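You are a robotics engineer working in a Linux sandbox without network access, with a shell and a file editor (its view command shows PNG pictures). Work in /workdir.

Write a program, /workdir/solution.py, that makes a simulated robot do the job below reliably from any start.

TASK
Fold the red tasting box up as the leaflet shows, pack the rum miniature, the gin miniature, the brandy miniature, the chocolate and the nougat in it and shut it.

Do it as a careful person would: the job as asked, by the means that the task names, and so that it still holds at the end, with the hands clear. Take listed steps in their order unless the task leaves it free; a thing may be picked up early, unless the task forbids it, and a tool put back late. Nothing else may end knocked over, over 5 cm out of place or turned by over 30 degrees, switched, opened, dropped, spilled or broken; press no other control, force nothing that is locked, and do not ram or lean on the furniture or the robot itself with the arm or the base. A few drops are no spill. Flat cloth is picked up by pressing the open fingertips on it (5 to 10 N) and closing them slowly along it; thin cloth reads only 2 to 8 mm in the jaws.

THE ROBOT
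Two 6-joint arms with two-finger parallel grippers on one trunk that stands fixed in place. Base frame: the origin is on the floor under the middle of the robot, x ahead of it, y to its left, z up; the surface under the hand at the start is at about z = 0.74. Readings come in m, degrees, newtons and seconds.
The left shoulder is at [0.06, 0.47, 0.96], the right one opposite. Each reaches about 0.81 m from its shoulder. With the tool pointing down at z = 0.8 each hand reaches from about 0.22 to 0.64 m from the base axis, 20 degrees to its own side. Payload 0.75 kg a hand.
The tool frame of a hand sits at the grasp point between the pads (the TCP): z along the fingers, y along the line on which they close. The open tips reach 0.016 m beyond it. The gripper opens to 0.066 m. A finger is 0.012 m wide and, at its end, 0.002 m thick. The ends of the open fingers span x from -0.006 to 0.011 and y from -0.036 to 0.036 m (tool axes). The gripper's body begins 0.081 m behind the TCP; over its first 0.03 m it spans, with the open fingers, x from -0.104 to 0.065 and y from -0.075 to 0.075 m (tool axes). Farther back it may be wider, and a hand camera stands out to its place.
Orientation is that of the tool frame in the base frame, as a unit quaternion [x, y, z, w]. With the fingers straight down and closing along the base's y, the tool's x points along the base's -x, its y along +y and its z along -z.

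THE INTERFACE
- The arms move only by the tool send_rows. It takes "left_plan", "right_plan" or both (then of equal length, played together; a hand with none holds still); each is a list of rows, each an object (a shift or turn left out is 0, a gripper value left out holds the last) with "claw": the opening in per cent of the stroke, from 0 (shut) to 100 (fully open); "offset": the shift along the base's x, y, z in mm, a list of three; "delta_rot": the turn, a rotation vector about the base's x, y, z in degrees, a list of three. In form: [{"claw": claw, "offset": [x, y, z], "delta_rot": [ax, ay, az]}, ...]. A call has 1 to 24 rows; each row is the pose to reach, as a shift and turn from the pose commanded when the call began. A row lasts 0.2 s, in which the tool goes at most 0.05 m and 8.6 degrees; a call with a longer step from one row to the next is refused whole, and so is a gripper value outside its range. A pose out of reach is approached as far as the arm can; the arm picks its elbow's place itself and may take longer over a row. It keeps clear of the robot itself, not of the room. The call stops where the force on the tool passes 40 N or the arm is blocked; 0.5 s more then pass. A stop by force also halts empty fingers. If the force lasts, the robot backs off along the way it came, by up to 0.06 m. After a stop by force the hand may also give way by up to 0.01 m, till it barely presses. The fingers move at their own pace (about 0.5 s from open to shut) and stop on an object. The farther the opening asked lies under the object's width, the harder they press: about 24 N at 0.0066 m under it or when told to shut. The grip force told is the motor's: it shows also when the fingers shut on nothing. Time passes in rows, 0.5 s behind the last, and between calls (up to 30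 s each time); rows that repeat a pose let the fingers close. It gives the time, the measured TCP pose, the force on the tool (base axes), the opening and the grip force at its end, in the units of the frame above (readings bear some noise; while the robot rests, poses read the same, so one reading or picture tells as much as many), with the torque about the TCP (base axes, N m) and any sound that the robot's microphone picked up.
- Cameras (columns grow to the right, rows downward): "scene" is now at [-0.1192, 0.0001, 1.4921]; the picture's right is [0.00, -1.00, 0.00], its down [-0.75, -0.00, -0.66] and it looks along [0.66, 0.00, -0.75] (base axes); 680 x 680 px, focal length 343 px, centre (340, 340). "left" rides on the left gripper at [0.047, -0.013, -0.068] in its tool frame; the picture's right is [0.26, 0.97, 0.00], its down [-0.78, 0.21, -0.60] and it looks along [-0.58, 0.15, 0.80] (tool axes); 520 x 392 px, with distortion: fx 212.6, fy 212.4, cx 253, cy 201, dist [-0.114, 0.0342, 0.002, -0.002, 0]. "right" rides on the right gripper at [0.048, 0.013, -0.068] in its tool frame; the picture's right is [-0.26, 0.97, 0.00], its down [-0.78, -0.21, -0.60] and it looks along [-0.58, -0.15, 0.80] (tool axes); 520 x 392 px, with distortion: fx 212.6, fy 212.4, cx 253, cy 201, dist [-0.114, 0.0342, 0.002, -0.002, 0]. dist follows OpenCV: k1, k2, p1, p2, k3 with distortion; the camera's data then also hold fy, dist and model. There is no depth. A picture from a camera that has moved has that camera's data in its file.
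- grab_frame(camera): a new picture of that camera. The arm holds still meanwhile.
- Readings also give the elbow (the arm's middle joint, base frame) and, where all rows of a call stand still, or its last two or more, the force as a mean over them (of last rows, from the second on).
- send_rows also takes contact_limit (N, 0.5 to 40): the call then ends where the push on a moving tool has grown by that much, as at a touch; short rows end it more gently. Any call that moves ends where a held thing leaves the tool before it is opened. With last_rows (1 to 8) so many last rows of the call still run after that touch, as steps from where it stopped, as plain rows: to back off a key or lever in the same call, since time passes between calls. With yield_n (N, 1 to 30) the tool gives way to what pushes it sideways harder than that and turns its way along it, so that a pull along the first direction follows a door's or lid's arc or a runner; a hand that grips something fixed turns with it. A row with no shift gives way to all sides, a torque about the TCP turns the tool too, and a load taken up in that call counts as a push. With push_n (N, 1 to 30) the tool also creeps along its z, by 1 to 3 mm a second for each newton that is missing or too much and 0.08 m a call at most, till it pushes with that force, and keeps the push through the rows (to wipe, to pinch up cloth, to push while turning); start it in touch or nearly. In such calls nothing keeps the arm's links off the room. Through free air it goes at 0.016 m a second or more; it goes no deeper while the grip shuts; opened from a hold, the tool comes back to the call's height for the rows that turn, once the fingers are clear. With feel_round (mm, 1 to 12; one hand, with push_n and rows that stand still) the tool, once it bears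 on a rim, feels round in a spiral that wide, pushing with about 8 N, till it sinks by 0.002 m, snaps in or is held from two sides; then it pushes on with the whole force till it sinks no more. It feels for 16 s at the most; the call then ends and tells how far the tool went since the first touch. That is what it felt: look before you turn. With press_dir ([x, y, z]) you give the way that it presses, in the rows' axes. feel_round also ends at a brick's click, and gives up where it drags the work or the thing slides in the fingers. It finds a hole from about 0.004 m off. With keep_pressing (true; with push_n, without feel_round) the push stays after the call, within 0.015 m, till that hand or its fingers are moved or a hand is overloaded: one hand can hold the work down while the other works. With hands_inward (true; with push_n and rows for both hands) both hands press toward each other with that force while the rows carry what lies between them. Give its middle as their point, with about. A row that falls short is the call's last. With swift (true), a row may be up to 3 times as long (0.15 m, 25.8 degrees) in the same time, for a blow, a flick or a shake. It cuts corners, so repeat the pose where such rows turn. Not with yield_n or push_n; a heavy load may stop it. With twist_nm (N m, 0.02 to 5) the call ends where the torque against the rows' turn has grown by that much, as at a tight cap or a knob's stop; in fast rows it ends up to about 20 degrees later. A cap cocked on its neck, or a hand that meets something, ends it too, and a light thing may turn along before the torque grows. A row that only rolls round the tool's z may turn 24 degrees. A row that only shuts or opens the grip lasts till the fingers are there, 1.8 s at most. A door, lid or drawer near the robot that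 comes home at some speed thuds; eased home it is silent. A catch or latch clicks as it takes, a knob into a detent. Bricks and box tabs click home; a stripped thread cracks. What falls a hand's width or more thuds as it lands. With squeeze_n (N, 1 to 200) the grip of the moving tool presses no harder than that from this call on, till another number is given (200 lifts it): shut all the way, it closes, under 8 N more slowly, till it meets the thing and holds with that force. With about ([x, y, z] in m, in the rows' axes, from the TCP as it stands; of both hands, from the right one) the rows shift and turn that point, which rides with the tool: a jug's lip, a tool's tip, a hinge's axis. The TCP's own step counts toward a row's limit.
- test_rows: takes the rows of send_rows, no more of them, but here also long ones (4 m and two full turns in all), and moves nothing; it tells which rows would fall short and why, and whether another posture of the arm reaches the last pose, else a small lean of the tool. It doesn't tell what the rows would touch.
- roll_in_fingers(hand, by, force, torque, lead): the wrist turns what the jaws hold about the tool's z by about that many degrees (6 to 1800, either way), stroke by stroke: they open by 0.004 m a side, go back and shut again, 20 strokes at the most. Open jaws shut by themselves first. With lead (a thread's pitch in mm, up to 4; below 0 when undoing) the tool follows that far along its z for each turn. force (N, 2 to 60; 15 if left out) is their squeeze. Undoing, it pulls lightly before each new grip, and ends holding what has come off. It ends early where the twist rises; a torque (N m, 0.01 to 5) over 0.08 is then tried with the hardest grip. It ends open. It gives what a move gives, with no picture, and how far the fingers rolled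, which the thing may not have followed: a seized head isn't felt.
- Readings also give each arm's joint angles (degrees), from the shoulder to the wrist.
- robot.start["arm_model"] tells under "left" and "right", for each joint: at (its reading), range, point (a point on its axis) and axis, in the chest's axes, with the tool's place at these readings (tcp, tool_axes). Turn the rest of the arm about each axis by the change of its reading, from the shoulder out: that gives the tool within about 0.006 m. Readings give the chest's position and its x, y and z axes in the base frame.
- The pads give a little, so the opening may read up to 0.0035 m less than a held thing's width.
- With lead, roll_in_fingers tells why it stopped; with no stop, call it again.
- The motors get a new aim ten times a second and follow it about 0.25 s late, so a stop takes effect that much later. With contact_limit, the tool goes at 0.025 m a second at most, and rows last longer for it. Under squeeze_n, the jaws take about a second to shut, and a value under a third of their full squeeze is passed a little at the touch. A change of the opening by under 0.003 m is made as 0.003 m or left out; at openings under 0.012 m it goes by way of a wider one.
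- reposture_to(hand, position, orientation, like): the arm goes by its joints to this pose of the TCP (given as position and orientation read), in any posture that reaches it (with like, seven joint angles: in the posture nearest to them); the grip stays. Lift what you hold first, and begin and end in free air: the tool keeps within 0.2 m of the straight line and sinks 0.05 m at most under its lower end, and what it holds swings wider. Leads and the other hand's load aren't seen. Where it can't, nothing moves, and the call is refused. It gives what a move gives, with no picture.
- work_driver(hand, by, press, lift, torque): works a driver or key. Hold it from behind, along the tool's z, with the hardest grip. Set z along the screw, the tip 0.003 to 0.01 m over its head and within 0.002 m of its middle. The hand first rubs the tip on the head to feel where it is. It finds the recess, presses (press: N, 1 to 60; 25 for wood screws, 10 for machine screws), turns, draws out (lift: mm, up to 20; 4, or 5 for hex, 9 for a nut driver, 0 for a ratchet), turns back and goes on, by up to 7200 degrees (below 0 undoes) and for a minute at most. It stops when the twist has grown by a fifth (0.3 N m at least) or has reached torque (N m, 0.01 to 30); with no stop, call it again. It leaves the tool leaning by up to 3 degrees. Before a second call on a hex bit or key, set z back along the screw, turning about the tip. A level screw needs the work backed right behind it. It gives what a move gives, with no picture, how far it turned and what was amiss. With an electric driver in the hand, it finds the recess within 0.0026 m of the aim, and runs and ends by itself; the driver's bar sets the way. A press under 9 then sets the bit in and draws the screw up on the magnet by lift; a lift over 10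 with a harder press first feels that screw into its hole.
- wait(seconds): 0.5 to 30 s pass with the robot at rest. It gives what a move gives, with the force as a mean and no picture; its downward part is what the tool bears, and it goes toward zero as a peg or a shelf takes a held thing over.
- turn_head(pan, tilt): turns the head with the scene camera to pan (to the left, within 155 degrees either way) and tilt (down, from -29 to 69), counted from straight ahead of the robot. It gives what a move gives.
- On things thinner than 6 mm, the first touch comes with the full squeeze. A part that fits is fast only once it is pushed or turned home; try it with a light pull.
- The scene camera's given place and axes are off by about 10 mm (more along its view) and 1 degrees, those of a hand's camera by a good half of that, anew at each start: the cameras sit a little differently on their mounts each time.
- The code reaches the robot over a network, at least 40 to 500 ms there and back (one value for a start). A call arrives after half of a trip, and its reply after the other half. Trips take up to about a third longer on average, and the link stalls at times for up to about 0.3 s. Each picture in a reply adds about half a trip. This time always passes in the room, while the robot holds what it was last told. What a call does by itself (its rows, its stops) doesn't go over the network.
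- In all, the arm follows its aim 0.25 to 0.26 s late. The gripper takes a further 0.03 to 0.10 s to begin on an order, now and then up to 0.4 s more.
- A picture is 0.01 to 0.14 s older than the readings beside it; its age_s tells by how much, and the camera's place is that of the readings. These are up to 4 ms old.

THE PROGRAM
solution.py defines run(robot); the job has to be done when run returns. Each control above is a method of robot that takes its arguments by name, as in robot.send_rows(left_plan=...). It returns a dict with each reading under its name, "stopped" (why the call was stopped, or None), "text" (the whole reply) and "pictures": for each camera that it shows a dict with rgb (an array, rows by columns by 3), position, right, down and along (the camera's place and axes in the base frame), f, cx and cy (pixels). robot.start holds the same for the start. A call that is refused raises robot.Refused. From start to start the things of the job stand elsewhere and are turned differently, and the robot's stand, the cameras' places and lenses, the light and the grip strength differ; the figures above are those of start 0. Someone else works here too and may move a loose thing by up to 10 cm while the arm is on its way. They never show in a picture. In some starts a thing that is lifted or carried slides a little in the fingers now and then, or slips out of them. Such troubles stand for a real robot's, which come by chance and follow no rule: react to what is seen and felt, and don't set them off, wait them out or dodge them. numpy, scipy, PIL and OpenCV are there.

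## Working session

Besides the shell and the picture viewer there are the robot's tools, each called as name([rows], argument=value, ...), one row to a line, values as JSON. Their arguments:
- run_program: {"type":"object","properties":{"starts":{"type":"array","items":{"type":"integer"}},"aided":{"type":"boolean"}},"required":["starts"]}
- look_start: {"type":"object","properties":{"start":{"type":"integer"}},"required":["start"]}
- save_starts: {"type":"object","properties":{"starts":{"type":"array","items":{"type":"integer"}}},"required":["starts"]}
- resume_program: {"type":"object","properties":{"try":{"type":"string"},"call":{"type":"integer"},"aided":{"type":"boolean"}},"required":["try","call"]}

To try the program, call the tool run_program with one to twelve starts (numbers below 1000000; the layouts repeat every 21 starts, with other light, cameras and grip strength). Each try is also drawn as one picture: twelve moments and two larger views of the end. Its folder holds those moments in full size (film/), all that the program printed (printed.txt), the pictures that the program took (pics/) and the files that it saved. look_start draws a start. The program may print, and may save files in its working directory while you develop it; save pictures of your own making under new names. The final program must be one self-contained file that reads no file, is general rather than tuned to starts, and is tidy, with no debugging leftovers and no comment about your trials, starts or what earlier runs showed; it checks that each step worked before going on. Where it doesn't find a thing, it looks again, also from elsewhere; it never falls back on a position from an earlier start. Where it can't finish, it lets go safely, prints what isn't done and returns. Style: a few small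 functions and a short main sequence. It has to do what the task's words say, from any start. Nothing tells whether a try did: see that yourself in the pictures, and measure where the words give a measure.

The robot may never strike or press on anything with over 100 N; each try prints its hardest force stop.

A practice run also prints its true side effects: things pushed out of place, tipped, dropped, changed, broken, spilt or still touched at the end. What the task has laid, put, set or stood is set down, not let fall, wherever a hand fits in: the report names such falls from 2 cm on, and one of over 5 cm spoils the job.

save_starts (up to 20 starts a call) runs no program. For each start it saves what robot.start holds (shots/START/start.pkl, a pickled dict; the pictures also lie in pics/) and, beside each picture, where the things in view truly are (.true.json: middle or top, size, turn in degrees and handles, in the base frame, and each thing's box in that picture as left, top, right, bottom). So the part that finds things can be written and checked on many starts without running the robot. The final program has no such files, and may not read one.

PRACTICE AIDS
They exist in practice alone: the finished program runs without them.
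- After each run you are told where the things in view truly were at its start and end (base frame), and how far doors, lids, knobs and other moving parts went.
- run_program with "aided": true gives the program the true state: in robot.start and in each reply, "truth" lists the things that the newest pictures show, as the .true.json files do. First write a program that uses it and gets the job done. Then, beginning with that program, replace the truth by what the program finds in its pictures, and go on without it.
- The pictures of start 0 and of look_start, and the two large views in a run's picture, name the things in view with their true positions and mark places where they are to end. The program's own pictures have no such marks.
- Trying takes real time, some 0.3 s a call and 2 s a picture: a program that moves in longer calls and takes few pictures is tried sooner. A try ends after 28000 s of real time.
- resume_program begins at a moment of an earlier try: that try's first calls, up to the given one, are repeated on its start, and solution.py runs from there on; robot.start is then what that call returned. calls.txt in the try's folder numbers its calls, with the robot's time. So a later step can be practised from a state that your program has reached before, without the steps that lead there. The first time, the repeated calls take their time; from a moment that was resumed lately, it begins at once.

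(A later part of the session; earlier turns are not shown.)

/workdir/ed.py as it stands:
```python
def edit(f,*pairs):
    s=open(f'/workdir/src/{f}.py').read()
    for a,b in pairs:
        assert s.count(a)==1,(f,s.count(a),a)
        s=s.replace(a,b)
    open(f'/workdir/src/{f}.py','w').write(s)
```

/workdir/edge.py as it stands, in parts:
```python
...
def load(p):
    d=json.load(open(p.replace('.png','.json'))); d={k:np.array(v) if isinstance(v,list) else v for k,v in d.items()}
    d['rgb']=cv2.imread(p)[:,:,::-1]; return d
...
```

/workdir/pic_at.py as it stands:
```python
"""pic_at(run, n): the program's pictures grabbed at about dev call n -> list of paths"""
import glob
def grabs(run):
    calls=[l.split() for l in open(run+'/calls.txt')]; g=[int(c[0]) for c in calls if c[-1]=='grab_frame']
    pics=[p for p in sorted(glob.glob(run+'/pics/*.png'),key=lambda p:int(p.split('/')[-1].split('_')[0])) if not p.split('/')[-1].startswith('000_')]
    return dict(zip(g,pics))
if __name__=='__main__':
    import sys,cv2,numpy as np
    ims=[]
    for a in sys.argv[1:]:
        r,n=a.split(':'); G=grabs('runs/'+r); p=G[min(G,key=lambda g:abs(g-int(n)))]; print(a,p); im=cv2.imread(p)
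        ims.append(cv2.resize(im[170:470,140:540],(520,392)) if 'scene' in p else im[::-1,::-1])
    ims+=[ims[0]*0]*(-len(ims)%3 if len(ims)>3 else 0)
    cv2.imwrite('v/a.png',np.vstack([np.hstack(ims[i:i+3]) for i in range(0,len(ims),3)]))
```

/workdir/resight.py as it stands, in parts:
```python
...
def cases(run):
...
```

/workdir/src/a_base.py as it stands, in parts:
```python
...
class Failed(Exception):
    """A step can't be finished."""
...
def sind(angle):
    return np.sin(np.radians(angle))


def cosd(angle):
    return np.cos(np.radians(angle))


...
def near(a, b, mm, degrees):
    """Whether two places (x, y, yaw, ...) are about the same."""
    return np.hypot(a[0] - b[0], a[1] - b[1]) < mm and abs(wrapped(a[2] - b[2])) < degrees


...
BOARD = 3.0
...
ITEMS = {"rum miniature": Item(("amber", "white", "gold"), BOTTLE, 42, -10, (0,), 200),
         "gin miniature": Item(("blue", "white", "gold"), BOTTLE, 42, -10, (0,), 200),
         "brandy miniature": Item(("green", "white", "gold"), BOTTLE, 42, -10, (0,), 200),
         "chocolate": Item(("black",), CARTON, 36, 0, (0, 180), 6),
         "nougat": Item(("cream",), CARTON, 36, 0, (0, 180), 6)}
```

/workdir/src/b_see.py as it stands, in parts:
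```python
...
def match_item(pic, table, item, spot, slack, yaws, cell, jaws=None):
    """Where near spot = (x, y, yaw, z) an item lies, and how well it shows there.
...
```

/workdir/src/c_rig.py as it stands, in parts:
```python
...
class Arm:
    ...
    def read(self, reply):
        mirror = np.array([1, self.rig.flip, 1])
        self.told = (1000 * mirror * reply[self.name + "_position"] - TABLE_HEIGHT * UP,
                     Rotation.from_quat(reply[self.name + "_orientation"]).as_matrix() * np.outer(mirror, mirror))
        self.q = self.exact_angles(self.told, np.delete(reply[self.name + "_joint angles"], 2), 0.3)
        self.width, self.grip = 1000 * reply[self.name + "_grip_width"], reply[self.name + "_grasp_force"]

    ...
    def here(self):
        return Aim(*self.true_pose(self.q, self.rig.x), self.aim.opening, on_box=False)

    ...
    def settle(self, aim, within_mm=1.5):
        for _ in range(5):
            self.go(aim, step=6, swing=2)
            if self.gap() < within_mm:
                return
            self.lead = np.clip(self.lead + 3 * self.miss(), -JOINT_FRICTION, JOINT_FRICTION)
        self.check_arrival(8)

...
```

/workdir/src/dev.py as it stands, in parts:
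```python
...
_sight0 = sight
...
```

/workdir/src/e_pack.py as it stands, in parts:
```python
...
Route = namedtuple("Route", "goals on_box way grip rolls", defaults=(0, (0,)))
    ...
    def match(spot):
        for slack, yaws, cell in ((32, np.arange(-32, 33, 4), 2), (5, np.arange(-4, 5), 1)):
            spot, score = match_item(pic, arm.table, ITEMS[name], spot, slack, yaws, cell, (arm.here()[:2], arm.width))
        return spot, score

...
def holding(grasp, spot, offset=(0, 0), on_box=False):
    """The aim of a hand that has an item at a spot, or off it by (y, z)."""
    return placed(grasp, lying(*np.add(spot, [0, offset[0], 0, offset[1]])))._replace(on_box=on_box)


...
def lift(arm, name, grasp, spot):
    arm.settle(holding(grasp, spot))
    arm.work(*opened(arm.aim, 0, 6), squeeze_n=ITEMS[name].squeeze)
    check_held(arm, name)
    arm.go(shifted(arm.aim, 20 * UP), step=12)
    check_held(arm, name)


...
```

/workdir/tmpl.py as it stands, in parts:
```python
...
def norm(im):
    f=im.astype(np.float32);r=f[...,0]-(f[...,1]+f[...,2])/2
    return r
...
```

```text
truly, at the start (base frame, m): red tasting box middle [0.426, -0.054, 0.741], turned -11.0 degrees; rum miniature middle [0.404, -0.294, 0.75], turned -9.0 degrees; red tasting box inside top [0.426, -0.052, 0.743], turned -11.0 degrees; gin miniature middle [0.518, -0.3, 0.75], turned 165.0 degrees; brandy miniature middle [0.407, -0.413, 0.75], turned -62.0 degrees; chocolate middle [0.494, 0.326, 0.749], turned 105.0 degrees; nougat middle [0.517, 0.468, 0.749], turned -39.0 degrees; red tasting box inner wall middle [0.397, -0.206, 0.741], turned to -0.0 degrees (shut 90.0, open 0.0); red tasting box wall top middle [0.402, -0.18, 0.741], turned to -0.0 degrees (shut 90.0, open 0.0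); red tasting box front wall middle [0.407, -0.153, 0.741], turned to -0.0 degrees (shut 90.0, open 0.0); red tasting box left back ear middle [0.321, 0.068, 0.741], turned to 0.0 degrees (shut 90.0, open 0.0); red tasting box left front ear middle [0.283, -0.131, 0.741], turned to -0.0 degrees (shut 90.0, open 0.0); red tasting box left lid wing middle [0.349, 0.163, 0.741], turned to 0.0 degrees (shut 90.0, open 0.0); red tasting box back wall middle [0.444, 0.046, 0.741], turned to -0.0 degrees (shut 90.0, open 0.0); red tasting box lid middle [0.461, 0.139, 0.741], turned to 0.0 degrees (shut 90.0, open 0.0); red tasting box left side middle [0.302, -0.031, 0.741], turned to 0.0 degrees (shut 90.0, open 0.0)
truly, at the end (base frame, m): red tasting box middle [0.394, 0.011, 0.741], turned 2.0 degrees; rum miniature middle [0.45, 0.001, 0.753], turned 2.0 degrees; red tasting box inside top [0.394, 0.012, 0.743], turned 2.0 degrees; gin miniature middle [0.34, -0.004, 0.753], turned 1.0 degrees; brandy miniature middle [0.395, -0.004, 0.753], turned 3.0 degrees; chocolate middle [0.441, 0.066, 0.752], turned 1.0 degrees; nougat middle [0.347, 0.061, 0.752], turned 3.0 degrees; red tasting box back wall middle [0.391, 0.087, 0.766], turned to 90.3 degrees (shut 90.0, open 0.0); red tasting box left back ear middle [0.317, 0.081, 0.766], turned to 89.8 degrees (shut 90.0, open 0.0); red tasting box wall top middle [0.397, -0.063, 0.79], turned to 90.1 degrees (shut 90.0, open 0.0); red tasting box front wall middle [0.397, -0.066, 0.766], turned to 89.4 degrees (shut 90.0, open 0.0); red tasting box right back ear middle [0.466, 0.087, 0.766], turned to 89.8 degrees (shut 90.0, open 0.0); red tasting box inner wall middle [0.396, -0.059, 0.766], turned to 89.1 degrees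 (shut 90.0, open 0.0); red tasting box lid flap middle [0.396, -0.056, 0.763], turned to 87.9 degrees (shut 90.0, open 0.0)
truly, parts that move: red tasting box inner wall turns from 90 (shut) to 0 (open) degrees: -0 at the start, -0 to 131.3 on the way, 89.1 at the end; red tasting box wall top turns from 90 (shut) to 0 (open) degrees: -0 at the start, -1 to 91.7 on the way, 90.1 at the end; red tasting box front wall turns from 90 (shut) to 0 (open) degrees: -0 at the start, -1.3 to 90.6 on the way, 89.4 at the end; red tasting box left back ear turns from 90 (shut) to 0 (open) degrees: 0 at the start, -3.8 to 149.5 on the way, 89.8 at the end; red tasting box left front ear turns from 90 (shut) to 0 (open) degrees: -0 at the start, -3.6 to 150 on the way, 89.6 at the end; red tasting box left lid wing turns from 90 (shut) to 0 (open) degrees: 0 at the start, 0 to 137.7 on the way, 87.8 at the end; red tasting box back wall turns from 90 (shut) to 0 (open) degrees: -0 at the start, -1.9 to 90.5 on the way, 90.3 at the end; red tasting box lid turns from 90 (shut) to 0 (open) degrees: 0 at the start, -1.6 to 92.4 on the way, 92.4 at the end
DONE
0@0 1@34 2@90 3@236 4@303 5@404 6@562 7@589 8@747 fr89 ri90 in89 ba90 fl88 nbe90 fbe90 real 1317s (moves 1126 pics 75)

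start 73: the program ran to its end; ended at 1699 s after 842 calls; force stops 0; side effects: none; picture: runs/091_start73/film.png
truly, at the start (base frame, m): red tasting box middle [0.33, -0.012, 0.741], turned 25.0 degrees; rum miniature middle [0.278, -0.242, 0.75], turned -102.0 degrees; red tasting box inside top [0.329, -0.011, 0.743], turned 25.0 degrees; gin miniature middle [0.437, -0.333, 0.75], turned -48.0 degrees; brandy miniature middle [0.246, -0.389, 0.75], turned 156.0 degrees; chocolate middle [0.367, 0.34, 0.749], turned 111.0 degrees; nougat middle [0.496, 0.434, 0.749], turned 41.0 degrees; red tasting box back wall middle [0.287, 0.079, 0.741], turned to -0.0 degrees (shut 90.0, open 0.0); red tasting box right back ear middle [0.401, 0.132, 0.741], turned to 0.0 degrees (shut 90.0, open 0.0); red tasting box right lid wing middle [0.35, 0.217, 0.741], turned to 0.0 degrees (shut 90.0, open 0.0); red tasting box lid middle [0.247, 0.165, 0.741], turned to -0.0 degrees (shut 90.0, open 0.0); red tasting box right side middle [0.444, 0.041, 0.741], turned to 0.0 degrees (shut 90.0, open 0.0); red tasting box lid flap middle [0.208, 0.248, 0.741], turned to 0.0 degrees (shut 90.0, open 0.0); red tasting box left lid wing middle [0.141, 0.119, 0.741], turned to 0.0 degrees (shut 90.0, open 0.0); red tasting box left back ear middle [0.174, 0.025, 0.741], turned to 0.0 degrees (shut 90.0, open 0.0); red tasting box left front ear middle [0.26, -0.158, 0.741], turned to -0.0 degrees (shut 90.0, open 0.0)
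truly, at the end (base frame, m): red tasting box middle [0.392, 0.0, 0.741], turned 1.0 degrees; rum miniature middle [0.449, -0.012, 0.753], turned 1.0 degrees; red tasting box inside top [0.392, 0.002, 0.743], turned 1.0 degrees; gin miniature middle [0.338, -0.016, 0.753], turned 1.0 degrees; brandy miniature middle [0.394, -0.013, 0.753], turned 1.0 degrees; chocolate middle [0.437, 0.055, 0.752], turned 0.0 degrees; nougat middle [0.344, 0.052, 0.752], turned 2.0 degrees; red tasting box wall top middle [0.394, -0.074, 0.79], turned to 90.3 degrees (shut 90.0, open 0.0); red tasting box left back ear middle [0.316, 0.072, 0.766], turned to 89.7 degrees (shut 90.0, open 0.0); red tasting box back wall middle [0.391, 0.076, 0.766], turned to 90.2 degrees (shut 90.0, open 0.0); red tasting box front wall middle [0.394, -0.077, 0.766], turned to 89.4 degrees (shut 90.0, open 0.0); red tasting box inner wall middle [0.394, -0.07, 0.766], turned to 88.9 degrees (shut 90.0, open 0.0); red tasting box right back ear middle [0.466, 0.075, 0.766], turned to 89.7 degrees (shut 90.0, open 0.0)
truly, parts that move: red tasting box back wall turns from 90 (shut) to 0 (open) degrees: -0 at the start, -2.3 to 90.5 on the way, 90.2 at the end; red tasting box right back ear turns from 90 (shut) to 0 (open) degrees: 0 at the start, -5.2 to 150 on the way, 89.7 at the end; red tasting box right lid wing turns from 90 (shut) to 0 (open) degrees: 0 at the start, 0 to 138.7 on the way, 87.8 at the end; red tasting box lid turns from 90 (shut) to 0 (open) degrees: -0 at the start, -1.4 to 92.5 on the way, 92.5 at the end; red tasting box right side turns from 90 (shut) to 0 (open) degrees: 0 at the start, 0 to 138 on the way, 89.5 at the end; red tasting box lid flap turns from 90 (shut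) to 0 (open) degrees: 0 at the start, 0 to 137.9 on the way, 87.7 at the end; red tasting box left lid wing turns from 90 (shut) to 0 (open) degrees: 0 at the start, 0 to 137.8 on the way, 87.8 at the end; red tasting box left back ear turns from 90 (shut) to 0 (open) degrees: 0 at the start, -4.3 to 149.4 on the way, 89.7 at the end
DONE
0@0 1@34 2@115 3@254 4@321 5@436 6@603 7@628 8@796 fr89 ri90 in89 ba90 nbe90 fbe90 real 1441s (moves 1238 pics 90)

start 63: the program ran to its end; ended at 1818 s after 856 calls; force stops 0; side effects: none; picture: runs/091_start63/film.png
truly, at the start (base frame, m): red tasting box middle [0.395, 0.125, 0.741], turned 137.0 degrees; rum miniature middle [0.529, -0.433, 0.75], turned -111.0 degrees; red tasting box inside top [0.394, 0.124, 0.743], turned 137.0 degrees; gin miniature middle [0.375, -0.299, 0.75], turned -10.0 degrees; brandy miniature middle [0.282, -0.233, 0.75], turned 91.0 degrees; chocolate middle [0.37, 0.387, 0.749], turned -27.0 degrees; nougat middle [0.645, 0.409, 0.749], turned 132.0 degrees; red tasting box right side middle [0.302, 0.21, 0.741], turned to 0.0 degrees (shut 90.0, open 0.0); red tasting box right back ear middle [0.235, 0.136, 0.741], turned to 0.0 degrees (shut 90.0, open 0.0); red tasting box back wall middle [0.327, 0.05, 0.741], turned to -0.0 degrees (shut 90.0, open 0.0); red tasting box left lid wing middle [0.345, -0.1, 0.741], turned to 0.0 degrees (shut 90.0, open 0.0); red tasting box right front ear middle [0.372, 0.285, 0.741], turned to -0.0 degrees (shut 90.0, open 0.0); red tasting box front wall middle [0.463, 0.199, 0.741], turned to -0.0 degrees (shut 90.0, open 0.0); red tasting box wall top middle [0.482, 0.219, 0.741], turned to -0.0 degrees (shut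 90.0, open 0.0); red tasting box lid middle [0.262, -0.02, 0.741], turned to -0.0 degrees (shut 90.0, open 0.0); red tasting box left back ear middle [0.42, -0.034, 0.741], turned to 0.0 degrees (shut 90.0, open 0.0)
truly, at the end (base frame, m): red tasting box middle [0.39, -0.016, 0.741], turned 180.0 degrees; rum miniature middle [0.445, -0.001, 0.753], turned 179.0 degrees; red tasting box inside top [0.39, -0.017, 0.743], turned 180.0 degrees; gin miniature middle [0.335, -0.001, 0.753], turned -180.0 degrees; brandy miniature middle [0.389, -0.002, 0.753], turned 179.0 degrees; chocolate middle [0.436, -0.07, 0.752], turned -178.0 degrees; nougat middle [0.339, -0.068, 0.752], turned 178.0 degrees; red tasting box right back ear middle [0.315, -0.089, 0.766], turned to 89.9 degrees (shut 90.0, open 0.0); red tasting box back wall middle [0.389, -0.092, 0.766], turned to 90.4 degrees (shut 90.0, open 0.0); red tasting box wall top middle [0.39, 0.058, 0.789], turned to 90.8 degrees (shut 90.0, open 0.0); red tasting box front wall middle [0.39, 0.061, 0.766], turned to 89.4 degrees (shut 90.0, open 0.0); red tasting box inner wall middle [0.39, 0.054, 0.766], turned to 88.3 degrees (shut 90.0, open 0.0)
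truly, parts that move: red tasting box right side turns from 90 (shut) to 0 (open) degrees: 0 at the start, 0 to 137.3 on the way, 89.5 at the end; red tasting box right back ear turns from 90 (shut) to 0 (open) degrees: 0 at the start, -4.2 to 149.3 on the way, 89.9 at the end; red tasting box back wall turns from 90 (shut) to 0 (open) degrees: -0 at the start, -3.5 to 90.5 on the way, 90.4 at the end; red tasting box left lid wing turns from 90 (shut) to 0 (open) degrees: 0 at the start, 0 to 139.7 on the way, 87.8 at the end; red tasting box right front ear turns from 90 (shut) to 0 (open) degrees: -0 at the start, -4 to 149.5 on the way, 89.6 at the end; red tasting box front wall turns from 90 (shut) to 0 (open) degrees: -0 at the start, -1.1 to 90.6 on the way, 89.4 at the end; red tasting box wall top turns from 90 (shut) to 0 (open) degrees: -0 at the start, -1 to 92.6 on the way, 90.8 at the end; red tasting box lid turns from 90 (shut) to 0 (open) degrees: -0 at the start, -2 to 92.2 on the way, 92.2 at the end
DONE
0@0 1@34 2@116 3@248 4@316 5@434 6@579 7@605 8@807 fr89 ri91 in88 ba90 nbe90 fbe90 real 1495s (moves 1288 pics 97)
```

```bash
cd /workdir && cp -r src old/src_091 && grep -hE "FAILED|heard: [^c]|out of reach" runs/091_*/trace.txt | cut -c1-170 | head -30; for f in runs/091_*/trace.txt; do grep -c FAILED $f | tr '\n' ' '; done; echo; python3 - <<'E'
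import glob,re,numpy as np
first,second=[],[]
for f in sorted(glob.glob('/workdir/runs/091_*/trace.txt')):
    L=open(f).read().split('\n')
    for i,l in enumerate(L):
        m=re.match(r'(\d+) SIGHT (\w+).*moved \[(.*?)\].*score ([\d.]+)',l)
        if m and 'settle<take' in L[i-1]:
            mv=np.array(m[3].split(),float); second.append((float(m[4]),np.hypot(*mv[:2]),abs(mv[2]),f.split('/')[3],m[1],m[2]))
print(len(second)); print(sorted(second)[:5]); print(sorted(second,key=lambda s:-s[1])[:5]); print(sorted(second,key=lambda s:-s[2])[:3])
import pickle
for f in sorted(glob.glob('/workdir/runs/091_*/log.pkl')):
    L=pickle.load(open(f,'rb')); last={}
    for n,c,r,x,arms in L:
        for t in r.get('truth',[]):
            if 'box' in t['name'] or 'leaf' in t['name']: continue
            p=np.array(t['centre'])*1000
            if t['name'] in last and np.linalg.norm(p-last[t['name']][0])>8 and p[2]<751 and last[t['name']][0][2]<751 and p[2]>740:
                d=min(np.linalg.norm(np.array(r[s+'_position'])*1000-p) for s in('left','right'))
                print(f.split('/')[3],last[t['name']][1],n,c[:22],t['name'][:6],(p-last[t['name']][0]).round()[:2],'hand',round(d))
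            last[t['name']]=(p,n)
E
```

```text
554 FAILED check_held<put<carry the rum miniature isn't in the fingers
592 FAILED sight<sight<take the gin miniature isn't where it was
72 FAILED sight<sight<take the nougat isn't where it was
587 FAILED sight<sight<take the gin miniature isn't where it was
552 FAILED sight<sight<take the rum miniature isn't where it was
699 FAILED check_held<put<carry the nougat isn't in the fingers
195 FAILED work<prise<fold_up stopped in row 6 (right hand): the force on the tool passed its limit at 40 N (the readings are from after the stop); the commanded pose is 
661 FAILED take<carry<pack_item the chocolate has moved
74 FAILED sight<sight<take the gin miniature isn't where it was
2 1 1 0 0 1 1 2 0 0 0 1 
109
[(0.9, np.float64(16.0312195418814), np.float64(1.0), '091_start55', '661', 'chocolate'), (1.28, np.float64(0.0), np.float64(0.0), '091_start55', '669', 'chocolate'), (1.32, np.float64(0.0), np.float64(0.0), '091_start45', '674', 'chocolate'), (1.36, np.float64(1.0), np.float64(0.0), '091_start58', '701', 'chocolate'), (1.54, np.float64(1.4142135623730951), np.float64(0.0), '091_start38', '80', 'nougat')]
[(0.9, np.float64(16.0312195418814), np.float64(1.0), '091_start55', '661', 'chocolate'), (1.65, np.float64(2.23606797749979), np.float64(0.0), '091_start47', '712', 'nougat'), (1.58, np.float64(2.0), np.float64(2.0), '091_start40', '655', 'chocolate'), (1.67, np.float64(2.0), np.float64(0.0), '091_start40', '686', 'nougat'), (1.88, np.float64(1.4142135623730951), np.float64(0.0), '091_start35', '546', 'rum')]
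[(1.82, np.float64(0.0), np.float64(3.0), '091_start60', '59', 'chocolate'), (1.58, np.float64(2.0), np.float64(2.0), '091_start40', '655', 'chocolate'), (1.75, np.float64(1.0), np.float64(2.0), '091_start60', '659', 'chocolate')]
091_start35 590 591 go<travel<take gin mi [17.  6.] hand 73
091_start35 591 593 work<let_go<set_down gin mi [69. 24.] hand 124
091_start38 70 71 go<travel<take nougat [22.  1.] hand 69
091_start38 71 73 work<let_go<set_down nougat [66.  3.] hand 106
091_start40 583 586 go<travel<take gin mi [ -5. -33.] hand 69
091_start40 586 588 work<let_go<set_down gin mi [ -5. -30.] hand 84
091_start47 548 551 go<travel<take rum mi [ 3. 32.] hand 82
091_start47 551 553 work<let_go<set_down rum mi [ 3. 31.] hand 103
091_start63 607 609 go<travel<take rum mi [ 73. -40.] hand 80
091_start73 71 73 go<travel<take gin mi [16. 83.] hand 91
```

```bash
cd /workdir && awk '$1>=654 && $1<=672' runs/091_start55/trace.txt | grep -v FIT | cut -c1-200; grep -hE "SIGHT choc" runs/091_*/trace.txt | awk '{print $(NF-2)}' | sort -n | tr '\n' ' '; python3 pic_at.py 091_start55:658 091_start55:661 091_start55:669 091_start45:674; awk '$1>=186 && $1<=199' runs/091_start55/trace.txt | cut -c1-210
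```

```text
654 work<put<carry  R[1 -26 65] e[1 1 3] F[-1 -1 -3] w60.2 g0 | fr89 ri92 in87 ba41 ns90 nbe87 fs90 fbe87 | 379 5 2 
656 SIGHT brandy miniature [392.6 -10.3  93.    3. ] moved [2. 0. 0.] err [10.6 -1.3  1. ] score 1.19 tilt 0
657 go<travel<step_aside  R[-82 -420 249] e[3 1 4] F[4 1 0] w64.3 g0 | fr89 ri92 in87 ba41 fl81 nbe87 nw80 fw84 | 379 5 2 
658 go<travel<take  L[-46 399 59] e[-2 1 -2] F[1 -1 1] w59.8 g0 | ri92 ba41 fl81 ns90 nbe87 nw80 fbe87 fw84 | 379 5 2 
659 SIGHT chocolate [325. 424.  90.   0.] moved [0. 0. 0.] err [11. -1.  0.] score 1.70 tilt 0
660 go<settle<take  L[-45 398 29] e[0 0 -1] F[1 0 2] w59.8 g0 | ri92 ba41 fl81 ns90 nbe87 nw80 fbe87 fw84 | 379 5 2 
661 SIGHT chocolate [341. 425.  89.   0.] moved [16.  1. -1.] err [27.  0. -1.] score 0.90 tilt 0
661 FAILED take<carry<pack_item the chocolate has moved
662 work<let_go<set_down  L[-42 397 35] e[2 -1 3] F[0 -1 -2] w65.6 g0 | ri92 ba41 fl81 ns90 nbe87 nw80 fbe87 fw84 | 379 5 2 
663 work<let_go<set_down  L[-44 398 93] e[1 0 1] F[-2 1 -2] w65.6 g0 | ri92 ba41 fl81 ns90 nbe87 nw80 fbe87 fw84 | 379 5 2 
664 go<travel<step_aside  L[-41 418 247] e[0 0 3] F[0 -1 -2] w65.6 g0 | fr89 ri92 in87 ba41 fl81 nbe87 nw80 fw84 | 379 5 2 
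665 SURVEY choc [325.  425.5  90. ] err [11.   0.5]
666 go<travel<take  L[-44 400 59] e[0 0 -2] F[1 1 2] w57.8 g0 | ri92 ba41 fl81 ns90 nbe87 nw80 fbe87 fw84 | 379 5 2 
667 SIGHT chocolate [324.  424.5  90.    0. ] moved [-1. -1.  0.] err [10.  -0.5  0. ] score 1.69 tilt 0
668 go<settle<take  L[-44 400 29] e[1 1 -1] F[1 -1 2] w57.8 g0 | ri92 ba41 fl81 ns90 nbe87 nw80 fbe87 fw84 | 379 5 2 
669 SIGHT chocolate [324.  424.5  90.    0. ] moved [0. 0. 0.] err [10.  -0.5  0. ] score 1.28 tilt 0
670 go<settle<lift  L[-46 399 4] e[-1 0 -2] F[1 0 1] w57.8 g0 | ri92 ba41 fl81 ns90 nbe87 nw80 fbe87 fw84 | 379 5 2 
671 go<settle<lift  L[-44 398 7] e[1 -1 1] F[3 -1 -2] w57.8 g0 | ri92 ba41 fl81 ns90 nbe87 nw80 fbe87 fw84 | 379 5 2 
672 go<settle<lift  L[-44 399 7] e[1 0 1] F[1 -1 0] w57.8 g0 | ri92 ba41 fl81 ns90 nbe87 nw80 fbe87 fw84 | 379 5 2 
0.90 0.99 1.05 1.07 1.08 1.11 1.13 1.15 1.16 1.19 1.20 1.22 1.28 1.32 1.35 1.36 1.54 1.54 1.55 1.55 1.56 1.56 1.58 1.61 1.62 1.63 1.67 1.69 1.69 1.70 1.71 1.74 1.75 1.75 1.75 1.75 1.77 1.77 1.78 1.79 1.79 1.80 1.81 1.82 1.83 1.83 1.83 1.85 1.85 1.86 1.86 1.87 1.91 1.92 1.92 1.92 1.93 1.93 1.94 1.94 1.96 1.97 2.00 2.00 2.00 2.02 2.02 2.04 2.04 2.05 2.05 2.05 2.06 2.06 2.08 2.12 2.17 2.21 091_start55:658 runs/091_start55/pics/696_left.png
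091_start55:661 runs/091_start55/pics/698_left.png
091_start55:669 runs/091_start55/pics/706_left.png
091_start45:674 runs/091_start45/pics/714_left.png
186 work<let_go<fold_up  R[113 -29 21] e[0 1 0] F[3 4 -4] w66.0 g0 | ns81 fs6 | 306 -96 -3 
187 work<let_go<fold_up  R[112 -30 65] e[-2 1 -1] F[-1 -1 -4] w66.0 g0 | ns81 fs6 | 306 -96 -3 
188 go<travel<fold_up  R[121 -31 61] e[-1 -1 0] F[-6 -4 1] w50.0 g0 | ns81 fs6 | 306 -96 -3 
190 FIT s 216/216 1.00 box [314.1 -97.6  -3. ] err [ 8.1 -1.6  0. ] ns80/81 fs9/6 [ 5.4 -8.5  3.8 -0.2  0.6  0.7]
190 FIT R 142/144 0.99 box [314.8 -97.7  -2.9] err [ 8.8 -1.7  0.1] ns80/81 fs6/6 [-0.2  0.5 -0.4 -0.5 -3.   4.  -3.5  0.   0.9  0.1 -0.3]
191 go<prise<fold_up  R[130 -29 29] e[0 1 1] F[1 1 1] w66.0 g0 | ns81 fs6 | 306 -96 -3 
192 go<settle<prise  R[129 -29 6] e[-1 1 -1] F[-1 1 2] w66.0 g0 | ns81 fs6 | 306 -96 -3 
193 work<prise<fold_up  R[123 -31 3] e[-2 -1 0] F[1 0 17] w52.7 g12 | ns81 fs6 | 306 -96 -3 
194 work<prise<fold_up  R[121 -31 10] e[-5 -1 0] F[0 -4 21] w52.0 g12 | ns81 fs22 | 306 -96 -3 
195 work<prise<fold_up  R[122 -31 15] e[-2 -1 -1] F[0 -1 2] w54.1 g0 | ns81 fs8 | 302 -95 -3  !! stopped in row 6 (right hand): the force on the tool passed its limit at 40 N (the readings are from after the st
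195 FAILED work<prise<fold_up stopped in row 6 (right hand): the force on the tool passed its limit at 40 N (the readings are from after the stop); the commanded pose is now the measured one
196 work<let_go<fold_up  R[121 -32 18] e[-1 -1 -2] F[2 2 -2] w65.6 g0 | ns81 fs8 | 299 -95 -4 
197 work<let_go<fold_up  R[121 -31 63] e[0 -1 -2] F[-1 0 -3] w65.6 g0 | ns81 fs8 | 299 -95 -4 
198 go<travel<fold_up  R[121 -31 60] e[0 0 -1] F[-5 -5 1] w50.0 g0 | ns81 fs8 | 299 -95 -4 
```

View /workdir/v/a.png

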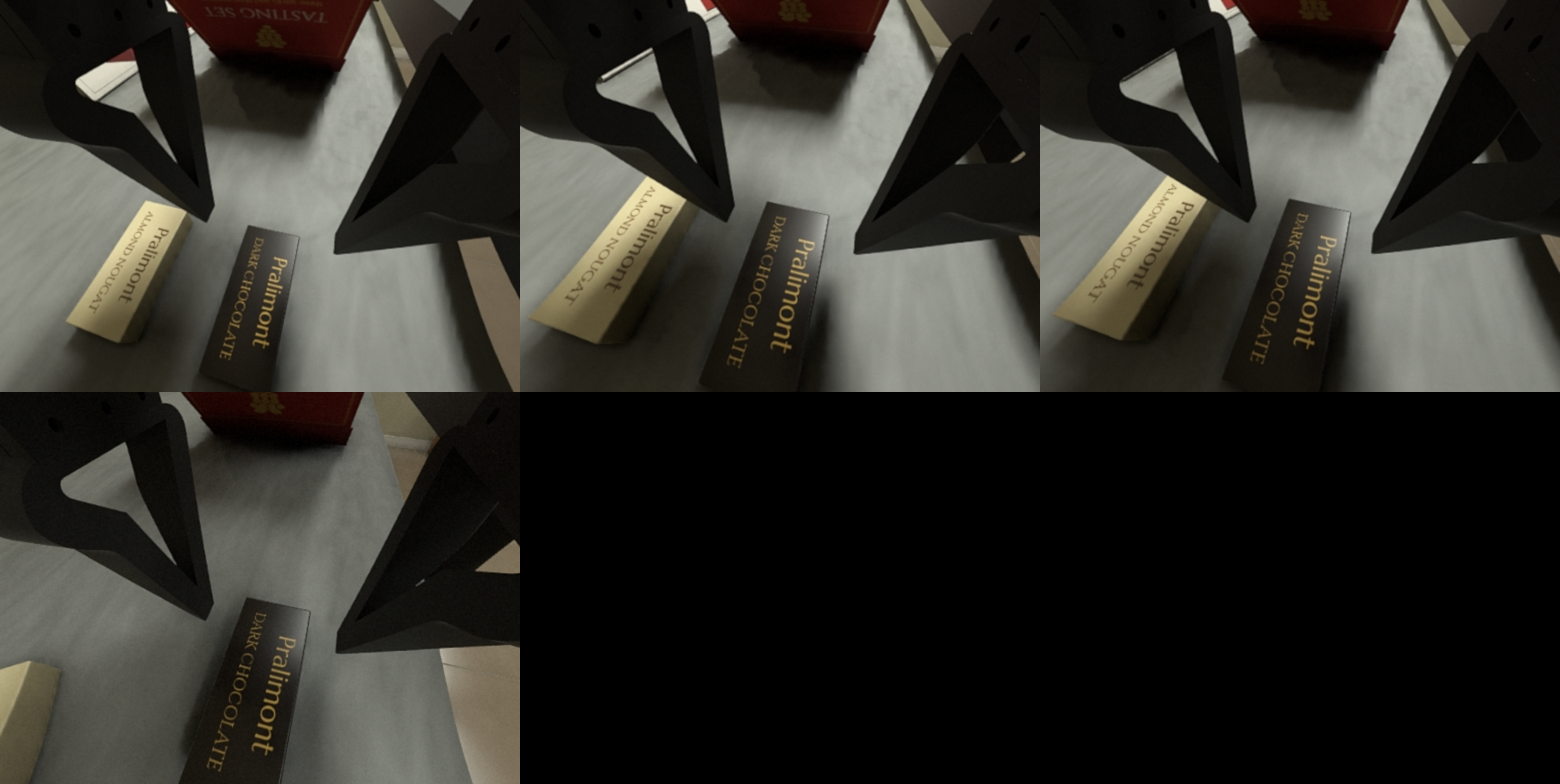

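```bash
cd /workdir && python3 - <<'E'
from ed import edit
edit('e_pack',
('''def sight(rig, arm, name, spot):
''','''def sight(rig, arm, name, spot, searches=(WIDE, NARROW)):
'''),
('''        for slack, yaws, cell in ((32, np.arange(-32, 33, 4), 2), (5, np.arange(-4, 5), 1)):
''','''        for slack, yaws, cell in searches:
'''),
('''TO_OTHER_HAND = Route([(0, -14, 90, BOARD + 20)], True, ((0, 37),))
''','''TO_OTHER_HAND = Route([(0, -14, 90, BOARD + 20)], True, ((0, 37),))
# Searches for an item in a close picture: how far round its spot, over which yaws, and with what size of cell.
WIDE, NARROW = (32, np.arange(-32, 33, 4), 2), (5, np.arange(-4, 5), 1)
'''),
('''    if not near(sight(rig, arm, name, spot), spot, 12, 12):
        raise Failed(f"the {name} has moved")
''','''    sight(rig, arm, name, spot, [NARROW])
'''),
('''            narrow = grasp._replace(opening=ITEMS[name].width + 8)
            arm.settle(holding(narrow, rig.spots[name], (0, 24)), 2)
            lift(arm, name, narrow, rig.spots[name])
''','''            regrasp = grasp._replace(opening=ITEMS[name].width + 8)
            arm.settle(holding(regrasp, rig.spots[name], (0, 24)), 2)
            lift(arm, name, regrasp, rig.spots[name])
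'''))
edit('dev',('''def sight(rig, arm, name, spot):
    try: s = _sight0(rig, arm, name, spot)''','''def sight(rig, arm, name, spot, *a):
    try: s = _sight0(rig, arm, name, spot, *a)'''))
E
./mk && cat resight.py
```

```text
# offline re-run of the sights of runs:  python3 resight.py 080 [filter]
import sys,glob,re,json,pickle,cv2,numpy as np
src=''.join(open(f'src/{n}.py').read() for n in ('a_base','b_see','c_rig','d_fold','e_pack','dev'))
import __main__; exec(src,__main__.__dict__)
D.f=open('/dev/null','w')
def cases(run):
    calls=[l.split() for l in open(run+'/calls.txt')]
    grabs=[int(c[0]) for c in calls if c[-1]=='grab_frame']
    pics=[p for p in sorted(glob.glob(run+'/pics/*.png'),key=lambda p:int(p.split('/')[-1].split('_')[0])) if not p.split('/')[-1].startswith('000_')]
    assert len(pics)==len(grabs),(len(pics),len(grabs))
    pic_of=dict(zip(grabs,pics)); L=pickle.load(open(run+'/log.pkl','rb'))
    rig=restore(None,sorted(glob.glob(run+'/ck[1-9].pkl'))[0])
    for l in open(run+'/trace.txt'):
        m=re.match(r'(\d+) SIGHT ([a-z ]+) \[(.*?)\] moved \[(.*?)\] err \[(.*?)\]',l)
        if not m: continue
        n=int(m[1]); s,mv,er=(np.array(m[k].split(),float) for k in (3,4,5))
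        prev=[e for e in L if e[0]<n][-1]; nxt=[e for e in L if e[0]>n]
        p=pic_of[n]; data=json.load(open(p[:-4]+'.json')); data={k:np.array(v) if isinstance(v,list) else v for k,v in data.items()}
        data['rgb']=cv2.imread(p)[:,:,::-1]
        arm=[a for a in rig.arms if a.name in p][0]; arm.read(prev[2])
        rig.x=(nxt[0] if nxt and 'put' in nxt[0][1] and s[3]>25 else prev)[3]
        pic=picture(data,rig.flip); pic=pic._replace(pose=arm.eye(pic)(rig.x))
        yield n,m[2],s,mv,er,pic,arm,rig
if __name__=='__main__':
  for run in sorted(glob.glob(f'runs/{sys.argv[1]}*')):
    for n,name,s,mv,er,pic,arm,rig in cases(run):
        if len(sys.argv)>2 and not eval(sys.argv[2]): continue
        rig.look=lambda a:(pic,None)
        try: new=_sight0(rig,arm,name,s-np.r_[mv,0],20)
        except Failed: new=np.full(4,np.nan)
        print(run[5:],n,name[:4],f'z{s[3]:.0f}','old moved',mv,'err',er[:2],'| new err',(new[:3]-s[:3]+er)[:2],f'yaw {wrapped(2*(new[2]-s[2]+er[2]))/2:.0f} score {D.score:.2f}')
```

```bash
cd /workdir && cat > second.py <<'E'
import re,glob,numpy as np
exec(open('resight.py').read().split("if __name__")[0])
still,moved=[],[]
rng=np.random.default_rng(0)
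for run in sorted(glob.glob('runs/091_*')):
    T=open(run+'/trace.txt').read().split('\n')
    sec={int(l.split()[0]) for i,l in enumerate(T) if ' SIGHT ' in l and 'settle<take' in T[i-1]}
    for n,name,s,mv,er,pic,arm,rig in cases(run):
        if n not in sec: continue
        rig.look=lambda a:(pic,None); spot=s-np.r_[mv,0]
        def score(p):
            return max(match_item(pic,arm.table,ITEMS[name],np.r_[p[:3],z],*NARROW,(arm.here()[:2],arm.width))[1] for z in ((0,) if s[3]==0 else (3,23)))
        still.append((round(float(score(spot)),2),run[9:],n,name[:4]))
        a=rng.uniform(0,360); moved.append(score(spot+np.r_[rng.uniform(30,90)*np.array([cosd(a),sind(a)]),0,0]))
print(sorted(still)[:6]); print(np.round(np.sort(moved)[::-1][:20],2),len(moved))
E
python3 second.py
```

```text
[(1.27, 'start55', 661, 'choc'), (1.28, 'start55', 669, 'choc'), (1.32, 'start45', 674, 'choc'), (1.33, 'start58', 701, 'choc'), (1.54, 'start38', 80, 'noug'), (1.54, 'start45', 703, 'noug')]
[0.9 0.9 0.9 0.7 0.6 0.5 0.4 0.4 0.4 0.4 0.4 0.4 0.4 0.4 0.3 0.3 0.3 0.3 0.3 0.3] 109
```

```bash
cd /workdir && python3 - <<'E'
from ed import edit
edit('e_pack',('''    except (Failed, robot.Refused) as trouble:''','''    except (Failed, robot.Refused, ValueError, cv2.error) as trouble:'''))
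E
./mk final && cp -r src old/src_092 && cp solution.py old/solution_final_092.py && md5sum solution.py && wc -l solution.py && awk 'length>120' solution.py | wc -l && grep -nE "open\(|pickle|truth|imwrite|imread|import |print\(" solution.py; grep -nE "#" solution.py | cut -c1-150; ls runs | sed -E 's/.*start//' | sort -nu | tr '\n' ' '
```

```text
22203a9fa75a9b8b94cec8bbb91911df  solution.py
1605 solution.py
0
5:import re
6:from collections import namedtuple
7:from contextlib import suppress
8:from itertools import product
10:import cv2
11:import numpy as np
12:from scipy.ndimage import map_coordinates
13:from scipy.spatial.transform import Rotation
1601:        print("The box is folded, packed and shut.")
1605:        print(f"Stopped: {trouble}. Not done: {', '.join(job for job, _ in todo)}.")
27:# ------------------------------------------------------------------------------------------------ geometry
79:# ------------------------------------------------------------------------------------------------ the arms' build
133:# ------------------------------------------------------------------------------------------------ the things' shapes
222:# ------------------------------------------------------------------------------------------------ seeing
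431:# Logarithms of each colour's red, green and blue over the table's.
508:# ------------------------------------------------------------------------------------------------ moving
509:# An aim: a true tool pose (in the box's frame unless on_box is false), an opening, and the load the tool is to exert.
512:# An arm's errors are its joints' offsets, its shoulder's shift and its camera's tilt: their size, and a move's share.
856:# ------------------------------------------------------------------------------------------------ folding
1210:# ------------------------------------------------------------------------------------------------ packing
1211:# A spot is (x, y, yaw, z) of an item's underside. A route gives the spots that it may end at, whether they are in the
1212:# box's frame, the way in as (y, z) offsets from the spot, the grip's place along the item, and the jaws' allowed rolls.
1229:# Searches for an item in a close picture: how far round its spot, over which yaws, and with what size of cell.
1423:# ------------------------------------------------------------------------------------------------ shutting
1568:# ------------------------------------------------------------------------------------------------ the job
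0 1 2 3 4 5 6 7 8 9 10 11 12 13 14 15 16 17 18 19 20 21 22 24 25 26 27 28 29 30 31 32 33 34 35 36 37 38 39 40 41 42 44 45 46 47 48 50 51 52 53 54 55 57 58 60 63 73 
```

run_program(starts=[1000,1001,1002,1003,1004,1005,1006,1007,1008,1009,1010])

```text
start 1000: the program ran to its end; ended at 1654 s after 831 calls; force stops 0; side effects: none; picture: runs/092_start1000/film.png
truly, at the start (base frame, m): red tasting box middle [0.316, -0.079, 0.741], turned -2.0 degrees; rum miniature middle [0.243, -0.39, 0.75], turned -27.0 degrees; red tasting box inside top [0.316, -0.077, 0.743], turned -2.0 degrees; gin miniature middle [0.549, -0.313, 0.75], turned 102.0 degrees; brandy miniature middle [0.4, -0.473, 0.75], turned 94.0 degrees; chocolate middle [0.368, 0.368, 0.749], turned -67.0 degrees; nougat middle [0.507, 0.199, 0.749], turned 90.0 degrees; red tasting box back wall middle [0.32, 0.022, 0.741], turned to -0.0 degrees (shut 90.0, open 0.0); red tasting box lid middle [0.324, 0.118, 0.741], turned to 0.0 degrees (shut 90.0, open 0.0); red tasting box right back ear middle [0.446, 0.016, 0.741], turned to 0.0 degrees (shut 90.0, open 0.0); red tasting box right lid wing middle [0.44, 0.116, 0.741], turned to 0.0 degrees (shut 90.0, open 0.0); red tasting box right side middle [0.442, -0.084, 0.741], turned to 0.0 degrees (shut 90.0, open 0.0); red tasting box inner wall middle [0.31, -0.233, 0.741], turned to -0.0 degrees (shut 90.0, open 0.0); red tasting box left lid wing middle [0.209, 0.125, 0.741], turned to 0.0 degrees (shut 90.0, open 0.0); red tasting box right front ear middle [0.437, -0.186, 0.741], turned to -0.0 degrees (shut 90.0, open 0.0); red tasting box wall top middle [0.311, -0.207, 0.741], turned to -0.0 degrees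 (shut 90.0, open 0.0)
truly, at the end (base frame, m): red tasting box middle [0.384, 0.0, 0.741], turned 3.0 degrees; rum miniature middle [0.443, -0.01, 0.753], turned 2.0 degrees; red tasting box inside top [0.384, 0.002, 0.743], turned 3.0 degrees; gin miniature middle [0.332, -0.016, 0.753], turned 2.0 degrees; brandy miniature middle [0.387, -0.013, 0.753], turned 3.0 degrees; chocolate middle [0.43, 0.056, 0.752], turned -179.0 degrees; nougat middle [0.336, 0.052, 0.752], turned -176.0 degrees; red tasting box wall top middle [0.388, -0.073, 0.79], turned to 90.5 degrees (shut 90.0, open 0.0); red tasting box front wall middle [0.388, -0.076, 0.766], turned to 89.4 degrees (shut 90.0, open 0.0); red tasting box back wall middle [0.381, 0.077, 0.766], turned to 90.3 degrees (shut 90.0, open 0.0); red tasting box inner wall middle [0.388, -0.069, 0.766], turned to 88.7 degrees (shut 90.0, open 0.0); red tasting box left back ear middle [0.306, 0.07, 0.766], turned to 89.8 degrees (shut 90.0, open 0.0); red tasting box right back ear middle [0.456, 0.077, 0.766], turned to 89.8 degrees (shut 90.0, open 0.0)
truly, parts that move: red tasting box back wall turns from 90 (shut) to 0 (open) degrees: -0 at the start, -1.8 to 90.5 on the way, 90.3 at the end; red tasting box lid turns from 90 (shut) to 0 (open) degrees: 0 at the start, -0.9 to 92.4 on the way, 92.4 at the end; red tasting box right back ear turns from 90 (shut) to 0 (open) degrees: 0 at the start, -7.5 to 149.9 on the way, 89.8 at the end; red tasting box right lid wing turns from 90 (shut) to 0 (open) degrees: 0 at the start, 0 to 139.8 on the way, 87.8 at the end; red tasting box right side turns from 90 (shut) to 0 (open) degrees: 0 at the start, 0 to 139.5 on the way, 89.5 at the end; red tasting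 box inner wall turns from 90 (shut) to 0 (open) degrees: -0 at the start, -0 to 127.3 on the way, 88.7 at the end; red tasting box left lid wing turns from 90 (shut) to 0 (open) degrees: 0 at the start, 0 to 137.6 on the way, 87.8 at the end; red tasting box right front ear turns from 90 (shut) to 0 (open) degrees: -0 at the start, -7.2 to 148.9 on the way, 89.6 at the end
The box is folded, packed and shut.

start 1001: the program ran to its end; ended at 1661 s after 781 calls; force stops 0; side effects: none; picture: runs/092_start1001/film.png
truly, at the start (base frame, m): red tasting box middle [0.39, -0.223, 0.741], turned 4.0 degrees; rum miniature middle [0.336, -0.451, 0.75], turned 12.0 degrees; red tasting box inside top [0.39, -0.221, 0.743], turned 4.0 degrees; gin miniature middle [0.401, -0.609, 0.75], turned -43.0 degrees; brandy miniature middle [0.472, -0.503, 0.75], turned -70.0 degrees; chocolate middle [0.351, 0.28, 0.749], turned 62.0 degrees; nougat middle [0.486, 0.233, 0.749], turned 99.0 degrees; red tasting box inner wall middle [0.401, -0.377, 0.741], turned to -0.0 degrees (shut 90.0, open 0.0); red tasting box wall top middle [0.399, -0.351, 0.741], turned to -0.0 degrees (shut 90.0, open 0.0); red tasting box left front ear middle [0.272, -0.334, 0.741], turned to 0.0 degrees (shut 90.0, open 0.0); red tasting box front wall middle [0.397, -0.323, 0.741], turned to -0.0 degrees (shut 90.0, open 0.0); red tasting box right front ear middle [0.522, -0.316, 0.742], turned to -0.0 degrees (shut 90.0, open 0.0); red tasting box left side middle [0.264, -0.232, 0.741], turned to 0.0 degrees (shut 90.0, open 0.0); red tasting box right side middle [0.515, -0.214, 0.741], turned to -0.0 degrees (shut 90.0, open 0.0); red tasting box left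 back ear middle [0.257, -0.132, 0.741], turned to 0.0 degrees (shut 90.0, open 0.0); red tasting box back wall middle [0.382, -0.122, 0.741], turned to 0.0 degrees (shut 90.0, open 0.0)
truly, at the end (base frame, m): red tasting box middle [0.387, 0.013, 0.741], turned 1.0 degrees; rum miniature middle [0.444, 0.0, 0.753], turned 1.0 degrees; red tasting box inside top [0.387, 0.014, 0.743], turned 1.0 degrees; gin miniature middle [0.334, -0.004, 0.753], turned 0.0 degrees; brandy miniature middle [0.389, -0.002, 0.753], turned 1.0 degrees; chocolate middle [0.433, 0.067, 0.752], turned 0.0 degrees; nougat middle [0.338, 0.065, 0.752], turned 2.0 degrees; red tasting box back wall middle [0.385, 0.089, 0.766], turned to 90.3 degrees (shut 90.0, open 0.0); red tasting box left back ear middle [0.311, 0.085, 0.766], turned to 89.8 degrees (shut 90.0, open 0.0); red tasting box wall top middle [0.388, -0.061, 0.789], turned to 91.0 degrees (shut 90.0, open 0.0); red tasting box front wall middle [0.388, -0.064, 0.766], turned to 89.4 degrees (shut 90.0, open 0.0); red tasting box right back ear middle [0.46, 0.087, 0.766], turned to 89.8 degrees (shut 90.0, open 0.0); red tasting box inner wall middle [0.388, -0.057, 0.766], turned to 88.2 degrees (shut 90.0, open 0.0)
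truly, parts that move: red tasting box inner wall turns from 90 (shut) to 0 (open) degrees: -0 at the start, -0 to 131.4 on the way, 88.2 at the end; red tasting box wall top turns from 90 (shut) to 0 (open) degrees: -0 at the start, -0.9 to 92.7 on the way, 91 at the end; red tasting box left front ear turns from 90 (shut) to 0 (open) degrees: 0 at the start, -4.3 to 150.1 on the way, 89.6 at the end; red tasting box front wall turns from 90 (shut) to 0 (open) degrees: -0 at the start, -0.6 to 90.6 on the way, 89.4 at the end; red tasting box right front ear turns from 90 (shut) to 0 (open) degrees: -0 at the start, -8.4 to 149.8 on the way, 89.6 at the end; red tasting box left side turns from 90 (shut) to 0 (open) degrees: 0 at the start, 0 to 137.5 on the way, 89.4 at the end; red tasting box right side turns from 90 (shut) to 0 (open) degrees: -0 at the start, -0 to 140.1 on the way, 89.5 at the end; red tasting box left back ear turns from 90 (shut) to 0 (open) degrees: 0 at the start, -4.4 to 149.5 on the way, 89.8 at the end
The box is folded, packed and shut.

start 1002: the program ran to its end; ended at 1701 s after 755 calls; force stops 0; side effects: none; picture: runs/092_start1002/film.png
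truly, at the start (base frame, m): red tasting box middle [0.449, 0.041, 0.741], turned -20.0 degrees; rum miniature middle [0.347, -0.238, 0.75], turned 92.0 degrees; red tasting box inside top [0.45, 0.043, 0.743], turned -20.0 degrees; gin miniature middle [0.349, -0.383, 0.75], turned 147.0 degrees; brandy miniature middle [0.579, -0.392, 0.75], turned 169.0 degrees; chocolate middle [0.357, 0.44, 0.749], turned 67.0 degrees; nougat middle [0.58, 0.437, 0.749], turned -112.0 degrees; red tasting box inner wall middle [0.396, -0.105, 0.741], turned to -0.0 degrees (shut 90.0, open 0.0); red tasting box left side middle [0.331, 0.084, 0.741], turned to 0.0 degrees (shut 90.0, open 0.0); red tasting box wall top middle [0.405, -0.08, 0.741], turned to -0.0 degrees (shut 90.0, open 0.0); red tasting box left back ear middle [0.365, 0.178, 0.741], turned to 0.0 degrees (shut 90.0, open 0.0); red tasting box front wall middle [0.415, -0.054, 0.741], turned to -0.0 degrees (shut 90.0, open 0.0); red tasting box left front ear middle [0.296, -0.013, 0.741], turned to -0.0 degrees (shut 90.0, open 0.0); red tasting box back wall middle [0.483, 0.136, 0.741], turned to -0.0 degrees (shut 90.0, open 0.0); red tasting box left lid wing middle [0.409, 0.268, 0.741], turned to 0.0 degrees (shut 90.0, open 0.0); red tasting box right front ear middle [0.532, -0.098, 0.741], turned to -0.0 degrees (shut 90.0, open 0.0)
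truly, at the end (base frame, m): red tasting box middle [0.394, 0.009, 0.741], turned 2.0 degrees; rum miniature middle [0.45, -0.001, 0.753], turned 4.0 degrees; red tasting box inside top [0.394, 0.011, 0.743], turned 2.0 degrees; gin miniature middle [0.342, -0.006, 0.753], turned 1.0 degrees; brandy miniature middle [0.396, -0.003, 0.753], turned 3.0 degrees; chocolate middle [0.44, 0.065, 0.752], turned -178.0 degrees; nougat middle [0.342, 0.061, 0.752], turned 3.0 degrees; red tasting box back wall middle [0.391, 0.085, 0.766], turned to 90.5 degrees (shut 90.0, open 0.0); red tasting box left back ear middle [0.316, 0.079, 0.766], turned to 90.0 degrees (shut 90.0, open 0.0); red tasting box wall top middle [0.397, -0.064, 0.79], turned to 90.5 degrees (shut 90.0, open 0.0); red tasting box front wall middle [0.397, -0.068, 0.766], turned to 89.4 degrees (shut 90.0, open 0.0); red tasting box right back ear middle [0.465, 0.085, 0.766], turned to 90.0 degrees (shut 90.0, open 0.0); red tasting box inner wall middle [0.397, -0.061, 0.766], turned to 88.6 degrees (shut 90.0, open 0.0)
truly, parts that move: red tasting box inner wall turns from 90 (shut) to 0 (open) degrees: -0 at the start, -0 to 132.1 on the way, 88.6 at the end; red tasting box left side turns from 90 (shut) to 0 (open) degrees: 0 at the start, 0 to 136.7 on the way, 89.4 at the end; red tasting box wall top turns from 90 (shut) to 0 (open) degrees: -0 at the start, -1 to 92.2 on the way, 90.5 at the end; red tasting box left back ear turns from 90 (shut) to 0 (open) degrees: 0 at the start, -3.3 to 149.9 on the way, 90 at the end; red tasting box front wall turns from 90 (shut) to 0 (open) degrees: -0 at the start, -1.7 to 90.6 on the way, 89.4 at the end; red tasting box left front ear turns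 from 90 (shut) to 0 (open) degrees: -0 at the start, -3.2 to 149.5 on the way, 89.6 at the end; red tasting box back wall turns from 90 (shut) to 0 (open) degrees: -0 at the start, -1.6 to 90.5 on the way, 90.5 at the end; red tasting box left lid wing turns from 90 (shut) to 0 (open) degrees: 0 at the start, 0 to 137 on the way, 87.8 at the end
The box is folded, packed and shut.

start 1003: the program ran to its end; ended at 1535 s after 762 calls; force stops 0; side effects: none; picture: runs/092_start1003/film.png
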